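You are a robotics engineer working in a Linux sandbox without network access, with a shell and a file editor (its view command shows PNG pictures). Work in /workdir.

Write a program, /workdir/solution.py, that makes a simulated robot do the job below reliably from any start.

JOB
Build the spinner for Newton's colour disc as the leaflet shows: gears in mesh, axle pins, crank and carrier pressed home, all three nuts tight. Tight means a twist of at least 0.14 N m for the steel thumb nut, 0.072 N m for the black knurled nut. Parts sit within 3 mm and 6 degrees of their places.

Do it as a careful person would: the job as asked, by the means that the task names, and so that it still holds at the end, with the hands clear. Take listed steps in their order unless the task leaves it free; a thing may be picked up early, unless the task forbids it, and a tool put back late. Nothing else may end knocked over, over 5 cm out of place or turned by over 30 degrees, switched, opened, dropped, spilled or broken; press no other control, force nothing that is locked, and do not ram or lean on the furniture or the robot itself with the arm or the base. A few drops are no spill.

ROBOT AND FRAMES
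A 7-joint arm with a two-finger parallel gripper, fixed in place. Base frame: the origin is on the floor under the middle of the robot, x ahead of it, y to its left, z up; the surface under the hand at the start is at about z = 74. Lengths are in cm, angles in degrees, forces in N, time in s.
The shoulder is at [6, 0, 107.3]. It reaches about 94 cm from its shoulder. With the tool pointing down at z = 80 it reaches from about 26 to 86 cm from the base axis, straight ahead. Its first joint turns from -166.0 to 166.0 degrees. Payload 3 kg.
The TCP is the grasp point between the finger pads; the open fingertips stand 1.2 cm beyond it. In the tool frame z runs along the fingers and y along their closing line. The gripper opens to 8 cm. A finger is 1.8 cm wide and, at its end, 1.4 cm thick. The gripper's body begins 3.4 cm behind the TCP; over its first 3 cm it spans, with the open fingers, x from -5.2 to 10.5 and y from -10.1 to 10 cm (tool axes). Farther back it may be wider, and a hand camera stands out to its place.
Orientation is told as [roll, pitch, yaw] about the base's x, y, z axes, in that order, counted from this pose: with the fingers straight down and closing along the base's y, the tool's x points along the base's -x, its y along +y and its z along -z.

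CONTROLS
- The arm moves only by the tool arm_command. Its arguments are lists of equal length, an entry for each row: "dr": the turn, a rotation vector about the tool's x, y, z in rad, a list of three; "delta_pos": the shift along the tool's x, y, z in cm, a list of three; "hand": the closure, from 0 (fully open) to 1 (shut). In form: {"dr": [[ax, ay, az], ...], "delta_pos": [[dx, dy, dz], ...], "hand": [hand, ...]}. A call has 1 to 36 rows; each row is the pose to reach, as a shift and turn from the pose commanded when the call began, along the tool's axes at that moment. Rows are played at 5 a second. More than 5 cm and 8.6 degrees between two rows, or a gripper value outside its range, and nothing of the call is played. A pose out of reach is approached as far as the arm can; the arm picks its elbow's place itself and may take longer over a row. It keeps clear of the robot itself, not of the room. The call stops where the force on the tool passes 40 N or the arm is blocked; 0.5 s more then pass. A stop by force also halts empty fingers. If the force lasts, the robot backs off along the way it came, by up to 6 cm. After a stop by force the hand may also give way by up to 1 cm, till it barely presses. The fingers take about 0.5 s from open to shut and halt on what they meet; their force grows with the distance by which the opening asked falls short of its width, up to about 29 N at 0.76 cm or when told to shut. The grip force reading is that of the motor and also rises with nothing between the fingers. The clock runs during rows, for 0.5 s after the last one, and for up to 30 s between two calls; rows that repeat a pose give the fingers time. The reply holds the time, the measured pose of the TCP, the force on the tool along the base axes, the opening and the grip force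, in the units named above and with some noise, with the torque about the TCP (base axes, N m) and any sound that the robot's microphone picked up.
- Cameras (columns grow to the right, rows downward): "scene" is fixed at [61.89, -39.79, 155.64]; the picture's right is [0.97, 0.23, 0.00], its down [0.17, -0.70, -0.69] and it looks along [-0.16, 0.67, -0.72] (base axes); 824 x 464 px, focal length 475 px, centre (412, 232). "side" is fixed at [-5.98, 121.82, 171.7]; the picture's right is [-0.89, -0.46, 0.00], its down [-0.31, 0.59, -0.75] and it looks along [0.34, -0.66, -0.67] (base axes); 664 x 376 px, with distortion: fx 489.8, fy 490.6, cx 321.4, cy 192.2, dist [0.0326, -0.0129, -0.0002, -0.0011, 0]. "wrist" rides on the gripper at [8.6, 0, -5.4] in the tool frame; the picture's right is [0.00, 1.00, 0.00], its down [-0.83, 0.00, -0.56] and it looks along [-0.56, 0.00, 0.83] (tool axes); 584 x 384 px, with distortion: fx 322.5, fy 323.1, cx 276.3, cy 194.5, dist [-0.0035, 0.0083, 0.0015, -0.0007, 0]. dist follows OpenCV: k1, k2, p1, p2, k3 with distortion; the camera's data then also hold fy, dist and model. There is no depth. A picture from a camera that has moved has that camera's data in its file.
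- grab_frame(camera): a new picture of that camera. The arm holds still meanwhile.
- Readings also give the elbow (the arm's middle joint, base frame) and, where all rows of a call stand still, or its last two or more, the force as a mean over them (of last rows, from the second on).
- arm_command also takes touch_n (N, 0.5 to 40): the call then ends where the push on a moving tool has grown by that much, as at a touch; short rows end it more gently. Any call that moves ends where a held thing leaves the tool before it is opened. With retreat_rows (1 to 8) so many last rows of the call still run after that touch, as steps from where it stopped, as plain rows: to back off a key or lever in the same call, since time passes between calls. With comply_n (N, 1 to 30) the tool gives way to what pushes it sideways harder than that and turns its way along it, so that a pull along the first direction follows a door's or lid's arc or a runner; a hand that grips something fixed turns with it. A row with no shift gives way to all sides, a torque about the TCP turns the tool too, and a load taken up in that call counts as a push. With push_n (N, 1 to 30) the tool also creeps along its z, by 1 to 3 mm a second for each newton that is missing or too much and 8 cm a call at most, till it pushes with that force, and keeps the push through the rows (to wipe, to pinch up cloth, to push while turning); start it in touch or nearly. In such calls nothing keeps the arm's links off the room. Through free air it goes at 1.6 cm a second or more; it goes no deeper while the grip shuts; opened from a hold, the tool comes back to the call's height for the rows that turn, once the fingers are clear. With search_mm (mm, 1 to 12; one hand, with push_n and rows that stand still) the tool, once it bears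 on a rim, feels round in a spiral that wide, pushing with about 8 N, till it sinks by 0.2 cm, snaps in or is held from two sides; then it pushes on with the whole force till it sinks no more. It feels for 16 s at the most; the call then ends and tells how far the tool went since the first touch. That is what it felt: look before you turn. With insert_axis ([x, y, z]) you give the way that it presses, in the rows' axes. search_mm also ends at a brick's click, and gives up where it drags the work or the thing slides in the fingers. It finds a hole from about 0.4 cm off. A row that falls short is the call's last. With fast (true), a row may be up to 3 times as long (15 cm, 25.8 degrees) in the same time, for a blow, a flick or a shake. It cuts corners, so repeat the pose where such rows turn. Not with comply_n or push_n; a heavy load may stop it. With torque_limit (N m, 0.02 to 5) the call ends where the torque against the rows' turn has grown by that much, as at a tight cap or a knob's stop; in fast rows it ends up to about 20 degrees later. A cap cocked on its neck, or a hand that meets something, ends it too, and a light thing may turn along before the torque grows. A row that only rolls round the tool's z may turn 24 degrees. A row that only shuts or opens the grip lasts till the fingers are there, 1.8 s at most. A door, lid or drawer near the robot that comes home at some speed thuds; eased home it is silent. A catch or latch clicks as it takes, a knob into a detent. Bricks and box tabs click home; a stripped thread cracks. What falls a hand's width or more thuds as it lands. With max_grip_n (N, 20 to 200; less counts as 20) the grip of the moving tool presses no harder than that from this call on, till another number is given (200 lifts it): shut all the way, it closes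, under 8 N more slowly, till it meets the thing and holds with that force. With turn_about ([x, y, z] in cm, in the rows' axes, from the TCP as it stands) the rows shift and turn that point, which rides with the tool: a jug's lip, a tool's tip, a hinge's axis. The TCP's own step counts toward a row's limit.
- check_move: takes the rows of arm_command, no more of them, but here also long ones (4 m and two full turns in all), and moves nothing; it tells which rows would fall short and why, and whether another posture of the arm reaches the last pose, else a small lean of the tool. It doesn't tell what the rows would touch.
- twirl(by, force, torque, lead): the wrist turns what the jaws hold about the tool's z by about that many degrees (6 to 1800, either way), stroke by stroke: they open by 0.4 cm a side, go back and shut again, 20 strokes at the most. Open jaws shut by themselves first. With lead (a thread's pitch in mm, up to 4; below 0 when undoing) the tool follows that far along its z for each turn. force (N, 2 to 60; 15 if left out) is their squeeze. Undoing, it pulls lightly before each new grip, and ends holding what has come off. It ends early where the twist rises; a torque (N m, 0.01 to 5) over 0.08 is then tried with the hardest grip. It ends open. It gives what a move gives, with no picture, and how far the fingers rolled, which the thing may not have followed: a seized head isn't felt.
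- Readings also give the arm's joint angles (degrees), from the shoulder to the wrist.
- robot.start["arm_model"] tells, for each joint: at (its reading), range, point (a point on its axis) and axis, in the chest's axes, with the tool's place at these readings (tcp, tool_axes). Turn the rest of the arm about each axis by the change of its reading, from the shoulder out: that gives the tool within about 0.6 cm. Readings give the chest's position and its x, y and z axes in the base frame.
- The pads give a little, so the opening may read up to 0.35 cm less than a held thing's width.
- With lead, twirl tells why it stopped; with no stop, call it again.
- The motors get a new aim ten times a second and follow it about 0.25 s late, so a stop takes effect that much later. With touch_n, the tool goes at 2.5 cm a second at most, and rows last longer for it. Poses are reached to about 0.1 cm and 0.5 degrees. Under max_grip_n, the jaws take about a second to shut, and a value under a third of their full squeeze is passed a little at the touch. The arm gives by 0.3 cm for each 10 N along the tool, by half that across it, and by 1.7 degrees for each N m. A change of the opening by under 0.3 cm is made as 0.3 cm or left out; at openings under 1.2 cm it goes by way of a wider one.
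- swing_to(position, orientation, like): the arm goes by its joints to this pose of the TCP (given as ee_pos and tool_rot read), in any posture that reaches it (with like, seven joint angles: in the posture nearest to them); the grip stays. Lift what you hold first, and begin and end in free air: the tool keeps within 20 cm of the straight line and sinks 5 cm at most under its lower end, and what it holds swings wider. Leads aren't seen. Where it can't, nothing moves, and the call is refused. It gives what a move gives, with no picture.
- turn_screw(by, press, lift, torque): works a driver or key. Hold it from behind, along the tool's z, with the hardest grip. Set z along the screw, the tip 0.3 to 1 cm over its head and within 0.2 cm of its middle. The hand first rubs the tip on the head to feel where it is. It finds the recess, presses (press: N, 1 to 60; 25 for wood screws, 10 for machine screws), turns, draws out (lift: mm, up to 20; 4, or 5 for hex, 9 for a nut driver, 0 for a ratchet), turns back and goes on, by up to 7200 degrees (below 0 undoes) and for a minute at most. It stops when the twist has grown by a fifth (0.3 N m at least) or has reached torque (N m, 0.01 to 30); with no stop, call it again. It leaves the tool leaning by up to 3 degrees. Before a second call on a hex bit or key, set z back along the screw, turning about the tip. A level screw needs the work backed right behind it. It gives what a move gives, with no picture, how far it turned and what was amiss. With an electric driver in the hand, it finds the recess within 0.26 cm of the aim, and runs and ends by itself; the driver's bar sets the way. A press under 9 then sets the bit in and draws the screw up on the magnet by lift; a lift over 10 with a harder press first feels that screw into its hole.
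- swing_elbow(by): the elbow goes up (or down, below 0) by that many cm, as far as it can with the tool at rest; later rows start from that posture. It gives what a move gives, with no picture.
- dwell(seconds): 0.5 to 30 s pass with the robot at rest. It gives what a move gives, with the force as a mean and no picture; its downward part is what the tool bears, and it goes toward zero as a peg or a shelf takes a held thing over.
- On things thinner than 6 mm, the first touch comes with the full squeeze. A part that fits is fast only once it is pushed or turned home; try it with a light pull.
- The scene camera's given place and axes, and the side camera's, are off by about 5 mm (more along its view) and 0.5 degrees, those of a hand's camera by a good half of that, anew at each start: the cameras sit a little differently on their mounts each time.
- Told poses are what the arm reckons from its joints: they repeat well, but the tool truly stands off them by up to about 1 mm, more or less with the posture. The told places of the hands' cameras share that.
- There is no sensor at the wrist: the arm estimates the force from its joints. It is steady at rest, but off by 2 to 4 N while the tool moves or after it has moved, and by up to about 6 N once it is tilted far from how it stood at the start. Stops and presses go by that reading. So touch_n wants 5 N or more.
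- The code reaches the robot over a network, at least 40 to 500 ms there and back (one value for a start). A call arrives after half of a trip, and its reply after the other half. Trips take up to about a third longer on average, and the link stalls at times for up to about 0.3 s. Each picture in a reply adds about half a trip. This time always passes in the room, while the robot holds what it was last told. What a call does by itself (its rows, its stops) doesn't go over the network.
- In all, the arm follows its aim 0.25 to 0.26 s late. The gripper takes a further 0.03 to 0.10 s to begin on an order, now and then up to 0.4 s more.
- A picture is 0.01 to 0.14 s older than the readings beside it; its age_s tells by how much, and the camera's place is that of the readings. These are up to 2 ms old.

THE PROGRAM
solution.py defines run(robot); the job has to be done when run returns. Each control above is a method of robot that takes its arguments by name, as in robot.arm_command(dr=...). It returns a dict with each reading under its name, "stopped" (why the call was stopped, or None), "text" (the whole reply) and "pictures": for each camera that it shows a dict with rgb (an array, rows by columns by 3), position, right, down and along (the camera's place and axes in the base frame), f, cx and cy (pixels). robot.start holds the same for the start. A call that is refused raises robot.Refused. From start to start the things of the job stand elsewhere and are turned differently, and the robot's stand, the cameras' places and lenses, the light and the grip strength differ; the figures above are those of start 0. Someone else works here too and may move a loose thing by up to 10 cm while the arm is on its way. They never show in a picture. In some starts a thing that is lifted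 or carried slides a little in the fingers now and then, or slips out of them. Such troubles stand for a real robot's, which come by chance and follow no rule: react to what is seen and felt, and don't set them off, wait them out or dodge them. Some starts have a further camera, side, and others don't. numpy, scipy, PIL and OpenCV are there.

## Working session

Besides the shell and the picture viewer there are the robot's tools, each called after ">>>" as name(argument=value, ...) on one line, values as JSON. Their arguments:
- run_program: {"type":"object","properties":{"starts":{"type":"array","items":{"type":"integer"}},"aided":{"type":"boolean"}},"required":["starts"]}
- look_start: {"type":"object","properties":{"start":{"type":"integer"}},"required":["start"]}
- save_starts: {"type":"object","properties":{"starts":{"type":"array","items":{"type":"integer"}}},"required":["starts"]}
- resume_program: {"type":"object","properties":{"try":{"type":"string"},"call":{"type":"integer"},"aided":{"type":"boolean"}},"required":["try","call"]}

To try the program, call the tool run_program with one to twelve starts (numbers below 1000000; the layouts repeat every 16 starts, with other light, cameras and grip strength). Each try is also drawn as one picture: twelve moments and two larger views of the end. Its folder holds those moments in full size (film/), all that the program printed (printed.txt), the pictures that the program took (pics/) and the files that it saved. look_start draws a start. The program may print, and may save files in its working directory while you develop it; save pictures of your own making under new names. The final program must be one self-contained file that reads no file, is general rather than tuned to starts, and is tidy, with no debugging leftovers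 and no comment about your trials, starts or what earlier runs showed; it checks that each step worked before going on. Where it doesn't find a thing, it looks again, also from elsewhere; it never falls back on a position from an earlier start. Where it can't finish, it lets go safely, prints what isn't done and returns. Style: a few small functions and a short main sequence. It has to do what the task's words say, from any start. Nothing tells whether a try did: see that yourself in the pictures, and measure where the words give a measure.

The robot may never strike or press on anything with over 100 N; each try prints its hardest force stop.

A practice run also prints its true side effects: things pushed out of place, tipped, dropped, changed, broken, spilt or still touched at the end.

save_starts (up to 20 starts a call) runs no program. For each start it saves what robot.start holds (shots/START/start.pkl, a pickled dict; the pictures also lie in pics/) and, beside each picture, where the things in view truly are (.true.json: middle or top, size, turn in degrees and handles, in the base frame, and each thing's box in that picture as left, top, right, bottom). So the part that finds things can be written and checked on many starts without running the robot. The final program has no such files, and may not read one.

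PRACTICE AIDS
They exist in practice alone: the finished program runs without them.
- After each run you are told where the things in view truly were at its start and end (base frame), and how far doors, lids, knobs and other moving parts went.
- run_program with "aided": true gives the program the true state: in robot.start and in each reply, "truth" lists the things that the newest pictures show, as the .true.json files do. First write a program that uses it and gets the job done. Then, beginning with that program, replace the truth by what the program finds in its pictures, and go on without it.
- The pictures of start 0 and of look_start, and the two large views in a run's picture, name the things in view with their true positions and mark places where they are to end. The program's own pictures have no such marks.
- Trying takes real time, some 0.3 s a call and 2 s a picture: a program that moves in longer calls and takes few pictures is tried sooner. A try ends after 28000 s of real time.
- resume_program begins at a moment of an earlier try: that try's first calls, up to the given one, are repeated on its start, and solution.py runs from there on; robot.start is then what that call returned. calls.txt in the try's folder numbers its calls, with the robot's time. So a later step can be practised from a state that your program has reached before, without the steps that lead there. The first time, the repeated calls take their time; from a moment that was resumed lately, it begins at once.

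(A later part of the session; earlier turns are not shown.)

```bash
cd /workdir && ls && wc -l src/*.py && cat src/a_model.py
```

```text
__pycache__
build.sh
cal1.py
dv.py
geo.py
lay.py
layouts.pkl
lib0.py
m2.py
m3.py
m4.py
meas.py
mont.py
p4.npy
pics
rs.py
runs
shots
solution.py
src
src_v1
start0
t1.py
t2.py
t3.py
v
vis.py
x1.py
x2.py
x3.py
  206 src/a_model.py
  219 src/b_vision.py
  156 src/c_arm.py
  420 src/d_job.py
   59 src/z_debug.py
 1060 total
"""Builds the spinner for Newton's colour disc, step by step as the leaflet shows.

Lengths are in cm, angles in degrees. A place is (x, y, yaw) in the robot's base frame.
Heights of parts are counted from the top of the board or base that they stand on.
"""
import copy
import itertools
from dataclasses import dataclass

import cv2
import numpy as np
from scipy import ndimage
from scipy.optimize import least_squares
from scipy.spatial.transform import Rotation

TABLE_Z = 74.0
BOARD_Z = TABLE_Z + 2.2
BASE_Z = TABLE_Z + 2.7
FINGERTIP = 1.25            # beyond the TCP
UP = np.array([0.0, 0.0, 1.0])


class Trouble(Exception):
    """The job can't go on."""


class Mishap(Trouble):
    """A step went wrong and can be tried anew."""


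# ---------------------------------------------------------------- shapes of the kit

def turned(points, yaw):
    """Points (x, y or x, y, z) turned about the vertical."""
    out = np.array(points, float)
    c, s = np.cos(np.radians(yaw)), np.sin(np.radians(yaw))
    out[..., :2] = out[..., :2] @ np.array([[c, s], [-s, c]])
    return out


def at(place, points, z=0.0):
    """Points (x, y, z) of a thing's own frame in the base frame."""
    return turned(points, place[2]) + [place[0], place[1], z]


def wrap(angle, period=360.0):
    return (angle + period / 2) % period - period / 2


def ring(radius, z, x=0.0, y=0.0):
    """An outline is an array of rows: a point and the direction of the edge there."""
    a = np.linspace(0, 2 * np.pi, int(np.clip(50 * radius, 16, 90)), endpoint=False)
    return np.c_[x + radius * np.cos(a), y + radius * np.sin(a), z + 0 * a, -np.sin(a), np.cos(a), 0 * a]


def line(start, end, step=0.3):
    start, way = np.array(start, float), np.subtract(end, start)
    count = max(2, int(np.linalg.norm(way) / step))
    points = start + way * (np.arange(count)[:, None] + 0.5) / count
    return np.c_[points, np.tile(way / np.linalg.norm(way), (count, 1))]


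def box(half_x, half_y, z, y=0.0, step=0.3):
    corners = [(-half_x, y - half_y, z), (half_x, y - half_y, z), (half_x, y + half_y, z), (-half_x, y + half_y, z)]
    return np.vstack([line(corners[k - 1], corners[k], step) for k in range(4)])


def teeth(count, z):
    """The flanks of a gear's teeth, with a tooth along x."""
    pitch = 0.1 * count
    foot = 0.175 if count > 20 else 0.135
    flanks = np.vstack([line((pitch + r0, side * w0, z), (pitch + r1, side * w1, z), 0.1) for side in (-1, 1)
                        for r0, w0, r1, w1 in ((-0.2, foot, 0.0, 0.13), (0.0, 0.13, 0.14, 0.07))])
    return np.vstack([np.c_[turned(flanks[:, :3], a), turned(flanks[:, 3:], a)] for a in np.arange(count) * 360 / count])


GREY, WOOD, GREEN = (130, 132, 130), (155, 120, 85), (38, 60, 50)
BLACK, STEEL, WHITE, BRASS = (38, 37, 40), (115, 115, 118), (175, 172, 170), (135, 105, 40)
RED, ORANGE, YELLOW, BLUE, MOTLEY = (145, 40, 36), (190, 98, 36), (165, 130, 30), (34, 60, 115), (90, 80, 90)
STUD_X, SPINDLE_X, PIN_X = 11.0, 6.06, 2.02


@dataclass
class Face:
    """A level face to look for: its height, outline, points that show its colour, and the turn after which it repeats."""
    z: float
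    outline: np.ndarray
    skin: np.ndarray
    colour: tuple
    period: float = 0.0


def round_face(z, radius, bore, colour):
    outline = np.vstack([ring(radius, z), ring(bore, z)]) if bore else ring(radius, z)
    return Face(z, outline, ring((radius + max(bore, 0.3)) / 2, z), colour)


def gear_face(count, z, colour):
    return Face(z, teeth(count, z), ring(0.1 * count - 0.45, z), colour, 360 / count)


def bridge_face(z):
    holes = [ring(r, z, side * x) for side in (-1, 1) for x, r in ((PIN_X, 0.32), (SPINDLE_X, 0.63), (STUD_X, 0.33))]
    skin = np.vstack([line((-12, y, z), (12, y, z), 1.0) for y in (-1, 1)])
    return Face(z, np.vstack([box(12.3, 1.4, z)] + holes), skin, STEEL, 180)


def crank_face(z):
    nose = ring(0.88, z)
    sides = [line((-3.6, y, z), (0, y, z), 0.2) for y in (-0.88, 0.88)]
    return Face(z, np.vstack([nose[nose[:, 0] > 0]] + sides), line((-2.2, 0, z), (0.5, 0, z)), RED, 360)


def disc_face(z):
    hub = round_face(z, 1.15, 0.3, BLACK)
    return Face(z, np.vstack([hub.outline, ring(4.9, z - 0.87)]), hub.skin, BLACK)


@dataclass(eq=False)
class Plate:
    """A board or the base."""
    name: str
    half: tuple         # half its length and width
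    z: float            # its top in the base frame
    colour: tuple
    handles: list       # the studs or pegs (x, y, width, height of the TCP) by which it can be slid
    marks: tuple = ()   # outlines printed on it
    patches: tuple = ()  # and their colours (x, y, radius, colour)

    @property
    def face(self):
        skin = box(self.half[0] - 0.6, self.half[1] - 0.3, 0, step=1.0)
        return Face(0, np.vstack([box(*self.half, 0, step=0.5), *self.marks]), skin, self.colour)


BASE = Plate("base", (14, 6), BASE_Z, GREEN, [(-STUD_X, 0, 0.6, 3.7), (STUD_X, 0, 0.6, 3.7)],
             (box(5.0, 0.91, 0, y=-4.59, step=0.2), *(ring(r, 0, x) for x in (-SPINDLE_X, SPINDLE_X) for r in (1.03, 1.52))),
             ((-SPINDLE_X, 0, 1.4, RED), (SPINDLE_X, 0, 1.4, WHITE), *((x, -4.6, 0.9, (160, 135, 80)) for x in np.arange(-4, 4.1, 0.5))))
GEAR_BOARD = Plate("gear board", (13, 14), BOARD_Z, WOOD, [(0, -2, 1.8, 1.45)])
NUT_BOARD = Plate("nut board", (12.5, 14), BOARD_Z, WOOD, [(-3, -4, 0.5, 1.45)])
PLATES = [BASE, GEAR_BOARD, NUT_BOARD]
STUDS = [(-STUD_X, 0.3, 0, 6.6), (STUD_X, 0.3, 0, 6.6)]


@dataclass(eq=False)
class Part:
    name: str
    board: Plate
    home: tuple         # its place on the board
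    face: Face
    bulk: list          # the upright cylinders (x, radius, bottom, top) that it fills
    width: float        # where it is gripped
    grip_z: float       # the height of the TCP in the grip
    seat: tuple         # its place along the base, and how much higher it sits there than on the board
    travel: float       # the way from first touch to seat

    @property
    def overlap(self):
        """How far it can slide down in the fingers before it drops."""
        return max(top for x, _, _, top in self.bulk if abs(x) < 1) - self.grip_z + FINGERTIP


def gear(name, home, colour, seat, travel):
    return Part(name, GEAR_BOARD, home, gear_face(28, 1.6, colour), [(0, 3, 0.8, 1.6), (0, 1.4, 1.6, 2.7)], 2.65, 2.97, seat, travel)


def spindle(name, home, face, radius, grip_z, seat):
    bulk = [(0, 0.4, -1.7, 0), (0, 0.7, 0, face.z - 0.85), (0, radius, face.z - 0.85, face.z), (0, 0.4, face.z, 7.6)]
    return Part(name, GEAR_BOARD, home, face, bulk, 0.8, grip_z, (seat, 0), 1.7)


PINS = [Part("axle pin", GEAR_BOARD, (x, -10.5), round_face(1.2, 0.7, 0, STEEL),
             [(0, 0.3, -1.6, 0), (0, 0.7, 0, 1.2), (0, 0.3, 1.2, 5.15)], 0.6, 2.55, (seat, 0), 1.6)
        for x, seat in ((-3.5, PIN_X), (-9.5, -PIN_X))]
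DISC_SPINDLE = spindle("disc spindle", (9, -10.5), gear_face(12, 2.05, WHITE), 1.4, 4.7, SPINDLE_X)
SPACER = Part("spacer", GEAR_BOARD, (2.5, -10.5), round_face(0.95, 0.7, 0.33, ORANGE), [(0, 0.7, 0, 1)], 1.4, 1.4, (-PIN_X, 1.2), 3.95)
BLUE_GEAR = gear("blue gear", (8.5, -3), BLUE, (PIN_X, 0.4), 3.95)
YELLOW_GEAR = gear("yellow gear", (0, -2), YELLOW, (-PIN_X, 1.4), 2.95)
CRANK_SPINDLE = spindle("crank spindle", (-8.5, -3), gear_face(28, 3.95, RED), 3.0, 5.4, -SPINDLE_X)
PILLARS = [Part("pillar", NUT_BOARD, (x, -4), round_face(4.6, 0.8, 0.33, BLACK), [(0, 0.8, 0, 4.6)], 1.6, 3.7, (seat, 0), 6.6)
           for x, seat in ((-9, STUD_X), (-3, -STUD_X))]
BRIDGE = Part("bridge", GEAR_BOARD, (0, 8.5), bridge_face(1.6), [(x, 1.5, 1.0, 1.6) for x in np.linspace(-11, 11, 15)],
              2.8, 1.6, (0, 3.6), 3.0)
BUSHES = [Part("bush", NUT_BOARD, (x, -4), round_face(1.35, 1.0, 0.41, BRASS), [(0, 0.6, 0, 0.55), (0, 1, 0.55, 1.35)],
               2.0, 1.92, (seat, 4.65), 2.95) for x, seat in ((3, SPINDLE_X), (9, -SPINDLE_X))]
THUMB_NUTS = [Part("thumb nut", NUT_BOARD, (x, -10.5), round_face(1.38, 1.1, 0.32, STEEL), [(0, 1.1, 0, 1.4)],
                   2.2, 1.5, (seat, 5.2), 1.4) for x, seat in ((-9, STUD_X), (-3, -STUD_X))]
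CRANK = Part("crank", NUT_BOARD, (-6.4, 3.5), crank_face(2.05),
             [(0, 0.9, 0, 2.05), (-1.8, 0.9, 1.3, 2.05), (-3.5, 0.8, 1.3, 4.5)], 1.8, 2.0, (-SPINDLE_X, 6.2), 1.4)
CARRIER = Part("carrier", NUT_BOARD, (-7.5, 10), round_face(2.2, 1.7, 0, WHITE),
               [(0, 0.9, 0, 1.6), (0, 1.7, 1.6, 2.2), (0, 0.3, 2.2, 4.7)], 0.55, 3.55, (SPINDLE_X, 6.2), 1.4)
DISC = Part("colour disc", NUT_BOARD, (5.5, 7), disc_face(2.18), [(0, 5, 1.0, 1.3), (0, 1.15, 1.3, 2.2)],
            2.3, 2.65, (SPINDLE_X, 7.4), 2.5)
BLACK_NUT = Part("black nut", NUT_BOARD, (6, -10.5), round_face(1.38, 1.3, 0.32, BLACK), [(0, 1.3, 0, 1.4)],
                 2.6, 1.5, (SPINDLE_X, 9.6), 1.3)
PARTS = [*PINS, DISC_SPINDLE, SPACER, BLUE_GEAR, YELLOW_GEAR, CRANK_SPINDLE, *PILLARS, BRIDGE, *BUSHES, *THUMB_NUTS,
         CRANK, CARRIER, DISC, BLACK_NUT]
MATES = {BLUE_GEAR: (DISC_SPINDLE, DISC_SPINDLE.face), YELLOW_GEAR: (BLUE_GEAR, gear_face(12, 2.7, BLUE)),
         CRANK_SPINDLE: (YELLOW_GEAR, gear_face(12, 2.7, YELLOW))}


def solids(bulk, place, z):
    """For each cylinder of a thing at its place, points on its rims, wall and top."""
    return [np.vstack([at(place, ring(r, height, x)[::3, :3], z)
                       for r, height in [(radius / 2, top)] + [(radius, h) for h in np.linspace(bottom, top, 6)]])
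            for x, radius, bottom, top in bulk]
```

```bash
cd /workdir && cat src/b_vision.py
```

```text
# ---------------------------------------------------------------- seeing

def balanced(image):
    """The picture without its colour cast, which is taken from its greyer half."""
    rgb = image[::4, ::4].reshape(-1, 3)
    rgb = rgb[(rgb.min(1) > 45) & (rgb.max(1) < 250)]
    if len(rgb) < 100:
        return image
    ratios = rgb / rgb.mean(1, keepdims=True)
    greys = ratios[np.ptp(ratios, axis=1) < 0.25]
    return image / np.median(greys, axis=0) if len(greys) > 100 else image


class View:
    """A picture with its camera; mount is the camera's offset (shift, turn) from its told place."""

    def __init__(self, picture, mount=np.zeros(6)):
        self.image = balanced(picture["rgb"].astype(np.float32))
        self.lens = np.array([[picture["f"], 0, picture["cx"]], [0, picture.get("fy", picture["f"]), picture["cy"]], [0, 0, 1]])
        self.dist = np.array(picture.get("dist", np.zeros(5)), float)
        self.told_axes = Rotation.from_matrix(np.array([picture[k] for k in ("right", "down", "along")]).T).as_matrix()
        self.told_origin = np.array(picture["position"], float)
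        self.clear = np.ones(self.image.shape[:2], np.uint8)
        self.set_mount(mount)

    def behind(self, bodies):
        """The same view, without what these convex bodies hide."""
        view = copy.copy(self)
        view.clear = self.clear.copy()
        for points in bodies:
            hull = cv2.convexHull(self.pixels(points).astype(np.int32))
            cv2.fillConvexPoly(view.clear, hull, 0)
            cv2.polylines(view.clear, [hull], True, 0, 7)
        return view

    def set_mount(self, mount):
        self.axes = self.told_axes @ Rotation.from_rotvec(mount[3:6]).as_matrix()
        self.origin = self.told_origin + self.told_axes @ mount[:3]

    def pixels(self, points):
        q = (np.asarray(points, float) - self.origin) @ self.axes
        x, y = (np.clip(q[..., k] / np.maximum(q[..., 2], 1e-3), -2, 2) for k in (0, 1))
        k1, k2, p1, p2 = self.dist[:4]
        r = np.minimum(x * x + y * y, 2)
        gain = 1 + k1 * r + k2 * r * r
        x, y = x * gain + 2 * p1 * x * y + p2 * (r + 2 * x * x), y * gain + p1 * (r + 2 * y * y) + 2 * p2 * x * y
        return np.stack([x, y], -1) * np.diag(self.lens)[:2] + self.lens[:2, 2]

    def sees(self, pixels, margin=1.0):
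        size = np.array(self.image.shape[1::-1])
        column, row = np.moveaxis(np.clip(pixels, 0, size - 1).astype(int), -1, 0)
        return np.all((pixels > margin) & (pixels < size - 1 - margin), axis=-1) & (self.clear[row, column] > 0)

    def share(self, outline, place, z):
        """How much of an outline is in sight."""
        return self.sees(self.pixels(at(place, outline[:, :3], z))).mean()

    def colours(self, pixels):
        return cv2.remap(self.image, pixels.astype(np.float32), None, cv2.INTER_LINEAR, borderMode=cv2.BORDER_REPLICATE)

    def from_above(self, centre, z, half, step):
        """The level plane at height z round a centre, as a picture with columns along x and rows along y."""
        ticks = np.arange(-round(half / step), round(half / step) + 1) * step
        x, y = np.meshgrid(centre[0] + ticks, centre[1] + ticks)
        pixels = self.pixels(np.stack([x, y, z + 0 * x], -1))
        return self.colours(pixels), self.sees(pixels), ticks


def tints(rgb):
    """Brightness and two colour contrasts, with strong colours toned down."""
    r, g, b = np.moveaxis(np.log(np.asarray(rgb, np.float32) + 12), -1, 0)
    return np.stack([0.25 * (r + g + b), np.tanh(4 * (r - g)), np.tanh(3 * (g - b))], -1)


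def plate_sketch(plate, patches, step):
    """A plate with patches of colour (x, y, radius, colour) and a margin of table, as seen from above."""
    x, y = np.meshgrid(*[np.arange(-round((h + 2) / step), round((h + 2) / step) + 1) * step for h in plate.half])
    sketch = np.where(((abs(x) < plate.half[0]) & (abs(y) < plate.half[1]))[..., None], plate.colour, GREY)
    for px, py, radius, colour in patches:
        sketch[np.hypot(x - px, y - py) < radius] = colour
    return cv2.GaussianBlur(tints(sketch), (0, 0), 1.0)


def spot_plate(view, plate, patches, centre, half, yaws=range(0, 360, 5), step=0.6):
    """The rough place of a plate in a view, and how well it matches (0 to 1)."""
    top, seen, _ = view.from_above(centre, plate.z, half, step / 2)
    top[~seen] = np.median(view.image, axis=(0, 1))
    top = cv2.GaussianBlur(tints(top), (0, 0), 1.5)[::2, ::2]
    sketch, middle = plate_sketch(plate, patches, step), (len(top) - 1) / 2
    best = (np.r_[centre[:2], 0], 0.0)
    for yaw in yaws:
        level = cv2.warpAffine(top, cv2.getRotationMatrix2D((middle, middle), float(yaw), 1), top.shape[:2])
        _, score, _, corner = cv2.minMaxLoc(cv2.matchTemplate(level, sketch, cv2.TM_CCOEFF_NORMED))
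        if score > best[1]:
            offset = (corner + (np.array(sketch.shape[1::-1]) - 1) / 2 - middle) * step
            best = (np.r_[centre[:2] + turned(offset, yaw), yaw], score)
    return best


def stamp(points, weights, step):
    """Weighted points (x, y) as a filter kernel."""
    half = int(np.abs(points).max() / step) + 2
    kernel = np.zeros((2 * half + 1, 2 * half + 1), np.float32)
    cells = np.rint(points / step).astype(int) + half
    np.add.at(kernel, (cells[:, 1], cells[:, 0]), weights / len(points))
    return kernel


def edge_field(top):
    """For each cell the doubled direction of its colour edge as a vector, of length 1 at a clear edge."""
    soft = cv2.GaussianBlur(np.log(top + 15), (0, 0), 0.9)
    gx, gy = (cv2.Sobel(soft, cv2.CV_32F, *order) / 8 for order in ((1, 0), (0, 1)))
    power = (gx * gx + gy * gy).sum(-1) + 0.04 ** 2
    return (gy * gy - gx * gx).sum(-1) / power, -2 * (gx * gy).sum(-1) / power


def match_face(view, face, z, centre, reach, yaws=(0,)):
    """The best place for a face within reach of a centre, when its part stands at height z, and its score."""
    level = z + face.z
    half = reach + np.abs(face.outline[:, :2]).max() + 0.6
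    step = min(max(np.linalg.norm(view.origin - [*centre[:2], level]) / view.lens[0, 0], half / 110), 0.15)
    top, seen, ticks = view.from_above(centre, level, half, step)
    field = [part * seen for part in edge_field(top)]
    likeness = np.exp(-((tints(top) - tints(face.colour)) ** 2 * [1.2, 2.5, 2.5]).sum(-1)) * seen
    outside = np.hypot(*np.meshgrid(ticks, ticks)) > reach
    best = (np.r_[centre[:2], 0], -1.0)
    for yaw in yaws:
        points = at((*centre[:2], yaw), face.outline[:, :3], z) - view.origin
        points = (view.origin + points * (level - view.origin[2]) / points[:, 2:])[:, :2] - centre[:2]
        doubled = 2 * (np.arctan2(face.outline[:, 4], face.outline[:, 3]) + np.radians(yaw))
        edges = sum(cv2.filter2D(f, -1, stamp(points, w(doubled), step)) for f, w in zip(field, (np.cos, np.sin)))
        colour = cv2.filter2D(likeness.astype(np.float32), -1, stamp(turned(face.skin[:, :2], yaw), 1.0, step))
        in_sight = [max(view.share(points, (*centre[:2], yaw), z), 0.4) for points in (face.outline, face.skin)]
        scores = np.where(outside, -1, edges / in_sight[0] * np.sqrt(np.clip(colour / in_sight[1], 0, 1)))
        row, column = np.unravel_index(scores.argmax(), scores.shape)
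        if scores[row, column] > best[1]:
            best = (np.array([centre[0] + ticks[column], centre[1] + ticks[row], yaw]), float(scores[row, column]))
    return best


def nearest_edges(view, outline, place, z, window):
    """For each outline point: the strongest edge across it within a window of pixels, the normal, and if there is one."""
    points = at(place, outline[:, :3], z)
    pixels = view.pixels(points)
    along = view.pixels(points + 0.01 * turned(outline[:, 3:], place[2])) - pixels
    along /= np.linalg.norm(along, axis=1, keepdims=True) + 1e-12
    across = np.c_[along[:, 1], -along[:, 0]]
    offsets = np.arange(-window - 2, window + 2.01, 0.25)
    grid = pixels[:, None] + across[:, None] * offsets[None, :, None]
    profile = sum(view.colours(grid + k * along[:, None]) for k in (-0.7, 0, 0.7)) / 3
    slope = 4 * np.linalg.norm(ndimage.gaussian_filter1d(profile, 2.5, axis=1, order=1), axis=2)[:, 7:-7]
    peak, rows = slope[:, 1:-1].argmax(1) + 1, np.arange(len(points))
    before, here, after = (slope[rows, peak + k] for k in (-1, 0, 1))
    shift = offsets[7:-7][peak] + 0.25 * np.clip((before - after) / np.minimum(2 * (before - 2 * here + after), -1e-6), -1, 1)
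    good = (here >= np.maximum(before, after)) & (here > 3) & view.sees(pixels, window + 2)
    return pixels + across * shift[:, None], across, good


def misfit(view, outline, place, z, edges):
    pixels, across, good = edges
    return ((view.pixels(at(place, outline[:, :3], z)) - pixels) * across).sum(1)[good]


def fit_outline(view, outline, place, z, windows=(2, 1.5)):
    """A place refined on the edges of an outline, and the share of what is in sight of it that lies on edges."""
    place = np.array(place, float)
    for window in windows:
        edges, start = nearest_edges(view, outline, place, z, window), place
        place = least_squares(lambda p: np.r_[misfit(view, outline, p, z, edges), (p - start) * [1, 1, 0.2]],
                              start, loss="cauchy", f_scale=window / 4).x
    hits = np.sum(abs(misfit(view, outline, place, z, edges)) < 0.8)
    return place, float(hits / len(outline) / max(view.share(outline, place, z), 0.2))


def yaws_of(face, yaw, spread):
    """The turns to try for a face: those within a spread of the expected one that look different."""
    spread = min(spread, face.period / 2)
    return yaw + np.linspace(-spread, spread, 1 + 2 * int(spread / (3.5 if face.period == 30 else 1.5)))


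def find_face(view, face, z, place, reach, spread=15):
    """The exact place of a face near an expected one, and its score."""
    found, score = match_face(view, face, z, place, reach, yaws_of(face, place[2], spread))
    return fit_outline(view, face.outline, found, z)[0], score


def find_rise(view, face, z, place, rises, spread):
    """How much higher than expected a face stands over its place; with its exact place there, and its score."""
    tries = [(*match_face(view, face, z + rise, place, 0.16, yaws_of(face, place[2], spread)), rise) for rise in rises]
    found, score, rise = max(tries, key=lambda t: t[1] - 0.03 * abs(t[2]))
    found = fit_outline(view, face.outline, found, z + rise)[0]
    sight = np.r_[found[:2], z + rise + face.z] - view.origin
    back = (found - place)[:2] @ sight[:2] / (sight[:2] @ sight[:2])
    return rise - back * sight[2], found - [*(back * sight[:2]), 0], score


def find_plate(view, plate, place, reach, turn):
    """The exact place of a plate within a reach and a turn of an expected one, and the share of its outline found."""
    if reach:
        place = match_face(view, plate.face, plate.z, place, reach, place[2] + np.arange(-turn, turn + 0.1, 0.5))[0]
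    return fit_outline(view, plate.face.outline, place, plate.z, (3, 2, 1.5))


def fit_mount(views, place):
    """The hand camera's offset and the base's place that agree best with views of the bare base."""
    outline, guess = BASE.face.outline, np.r_[np.zeros(6), place]
    edges = [nearest_edges(v, outline, find_plate(v, BASE, place, 1.5, 3)[0], BASE_Z, 1.5) for v in views]

    def errors(values):
        for view in views:
            view.set_mount(values[:6])
        return np.concatenate([misfit(v, outline, values[6:], BASE_Z, e) for v, e in zip(views, edges)]
                              + [values[:3] / 0.5, values[3:6] / 0.005])
    for scale in (5, 1, 0.3):
        fit = least_squares(errors, guess, loss="cauchy", f_scale=scale, x_scale="jac")
        guess = fit.x
    return guess[:6], guess[6:], float(np.median(abs(fit.fun)))
```

```bash
cd /workdir && cat src/c_arm.py
```

```text
# ---------------------------------------------------------------- moving

FINGERS_DOWN = np.diag([-1.0, 1.0, -1.0])
STIFFNESS = 25.0            # N for each cm that the arm gives upward
REACH = 79.0                # from the shoulder, level, with the fingers down
WRIST_TURNS = (-100, 188)   # the hand's yaw against its bearing from the shoulder


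def tool_axes(yaw, lean=0.0):
    """The tool's axes; with a lean above 0 the fingers point towards the camera's side."""
    return Rotation.from_euler("xyz", [0, lean, yaw], degrees=True).as_matrix() @ FINGERS_DOWN


def heading(yaw):
    return turned([1.0, 0.0, 0.0], yaw)


def hand_boxes(opening):
    """One half of the hand as boxes in its own axes: finger, body, the block behind it, camera and its bracket."""
    gap = opening / 2
    return np.array([[(-0.9, gap, -0.7), (0.9, gap + 1.4, FINGERTIP)], [(-1.1, gap, -3.5), (1.1, gap + 2.4, -0.7)],
                     [(-2.1, 0, -6), (2.1, 10.2, -3.4)], [(-3, 0, -12), (3, 10.4, -6)], [(-5.2, 0, -8.2), (0, 1.7, -4.7)],
                     [(7.2, 0, -8.5), (10.9, 1.5, -4.8)], [(0, 0, -10), (8, 0.7, -6.5)]])


def clearance(points, tcp, axes, opening):
    """The least distance from points to the hand."""
    boxes, local = hand_boxes(opening), (points - tcp) @ axes
    local[:, 1] = abs(local[:, 1])
    beyond = np.maximum(np.maximum(boxes[:, None, 0] - local, local - boxes[:, None, 1]), 0)
    return np.linalg.norm(beyond, axis=2).min()


class Arm:
    """The robot's arm, moved by absolute poses: a position, a yaw and a lean."""

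    def __init__(self, robot):
        self.robot = robot
        self.shoulder = np.add(robot.start["chest position"], robot.start["arm_model"]["point"][0])
        self.hand = 1 - robot.start["opening"] / 8
        self.mount = np.zeros(6)
        self.read(robot.start)
        self.aim_here()

    def read(self, reply):
        self.reply = reply
        self.position = np.array(reply["ee_pos"], float)
        self.axes = Rotation.from_euler("xyz", reply["tool_rot"], degrees=True).as_matrix() @ FINGERS_DOWN
        self.force = np.array(reply["wrist_force"], float)
        self.opening = reply["opening"]

    def aim_here(self):
        """Takes the measured pose as the commanded one."""
        self.aim, self.aim_axes = self.position.copy(), self.axes.copy()
        _, self.lean, yaw = self.reply["tool_rot"]
        self.yaw = self.unwound(yaw, self.position)

    def distance(self, position):
        return np.hypot(position[0] - self.shoulder[0], position[1] - self.shoulder[1])

    def bearing(self, position):
        return np.degrees(np.arctan2(position[1] - self.shoulder[1], position[0] - self.shoulder[0]))

    def unwound(self, yaw, position):
        """The same yaw, counted so that the wrist gets there without passing its stop."""
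        middle = self.bearing(position) + np.mean(WRIST_TURNS)
        return middle + wrap(yaw - middle)

    def turns_to(self, yaw, position):
        return WRIST_TURNS[0] <= self.unwound(yaw, position) - self.bearing(position) <= WRIST_TURNS[1]

    def play(self, rows, **options):
        """Plays rows (x, y, z, yaw, lean); tells whether they ran to their end."""
        self.read(self.robot.arm_command(
            dr=[Rotation.from_matrix(self.aim_axes.T @ tool_axes(*row[3:])).as_rotvec().tolist() for row in rows],
            delta_pos=[((row[:3] - self.aim) @ self.aim_axes).tolist() for row in rows],
            hand=[self.hand] * len(rows), **options))
        stopped, end = self.reply["stopped"], rows[-1]
        if stopped and ("row's line" not in stopped or end[3] != self.yaw):
            self.aim_here()
            return False
        way = end[:3] - self.aim
        self.aim = self.aim + way * (((self.position - self.aim) @ way) / max(way @ way, 1e-9) if stopped else 1)
        self.aim_axes, (self.yaw, self.lean) = tool_axes(*end[3:]), end[3:]
        if "push_n" in options:
            self.aim[2] = self.position[2] - self.force[2] / STIFFNESS
        return not stopped

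    def rows_to(self, start, position, yaw=None, lean=None, step=4.0):
        """Rows on the straight way from one pose to another, so many cm apart."""
        end = np.r_[position, start[3] if yaw is None else self.unwound(yaw, position), start[4] if lean is None else lean]
        count = int(max(np.linalg.norm(end[:3] - start[:3]) / step, np.linalg.norm(end[3:] - start[3:]) / 7.5)) + 1
        return [start + (end - start) * k / count for k in range(1, count + 1)]

    @property
    def pose(self):
        return np.r_[self.aim, self.yaw, self.lean]

    def follow(self, rows, **options):
        """Plays any number of rows, in calls that turn by less than half a turn."""
        while rows:
            count = len(list(itertools.takewhile(lambda row: abs(row[3] - self.yaw) < 170, rows[:36])))
            if not self.play(rows[:count], **options):
                return False
            rows = rows[count:]
        return True

    def move(self, position, yaw=None, lean=None, step=4.0, **options):
        """Goes straight to a pose; tells whether it got there without a stop."""
        return self.follow(self.rows_to(self.pose, position, yaw, lean, step), **options)

    def hop(self, position, yaw=None, lean=None, height=0.0):
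        """Goes through free air: up to a height, across, and down to a pose."""
        height = max(height, self.aim[2], position[2])
        rows = self.rows_to(self.pose, np.r_[self.aim[:2], height], step=3)
        rows += self.rows_to(rows[-1], np.r_[position[:2], height], yaw, lean)
        rows += self.rows_to(rows[-1], position, step=3)
        if not self.follow(rows):
            raise Mishap("the arm was stopped on its way: " + self.reply["stopped"])
        self.settle(0.25)

    def settle(self, tolerance=0.035):
        """Corrects what friction and earlier contacts leave between the commanded and the measured pose."""
        wanted, axes = self.pose, tool_axes(self.yaw, self.lean)
        for _ in range(4):
            miss = (wanted[:3] - self.position) * [1, 1, 0.5]
            if np.linalg.norm(miss) < tolerance and Rotation.from_matrix(axes @ self.axes.T).magnitude() < 0.004 + tolerance / 30:
                break
            self.aim, self.aim_axes = self.position.copy(), self.axes.copy()
            self.play([wanted])

    def push(self, force, rows, **options):
        """Presses straight down with a force through some rows."""
        return self.follow(rows, push_n=force, insert_axis=(-UP @ self.aim_axes).tolist(), **options)

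    def ease(self):
        """Takes the push off what the hand bears on."""
        if self.force[2] > 5:
            self.move(self.aim + UP * self.force[2] / STIFFNESS, step=0.5)
            self.aim[2] = self.position[2]

    def open_to(self, width):
        """Sets the opening for the next move."""
        self.hand = float(np.clip(1 - width / 8, 0, 1))

    def grip(self, width):
        self.open_to(width)
        self.play([self.pose])

    def look(self):
        """A picture of the hand camera, without what the fingers hide."""
        view = View(self.robot.grab_frame(camera="wrist")["pictures"]["wrist"], self.mount)
        corners = [np.array(list(itertools.product(*finger.T))) for finger in hand_boxes(self.opening)[:2]]
        return view.behind([self.position + (points * [1, side, 1]) @ self.axes.T for points in corners for side in (-1, 1)])
```

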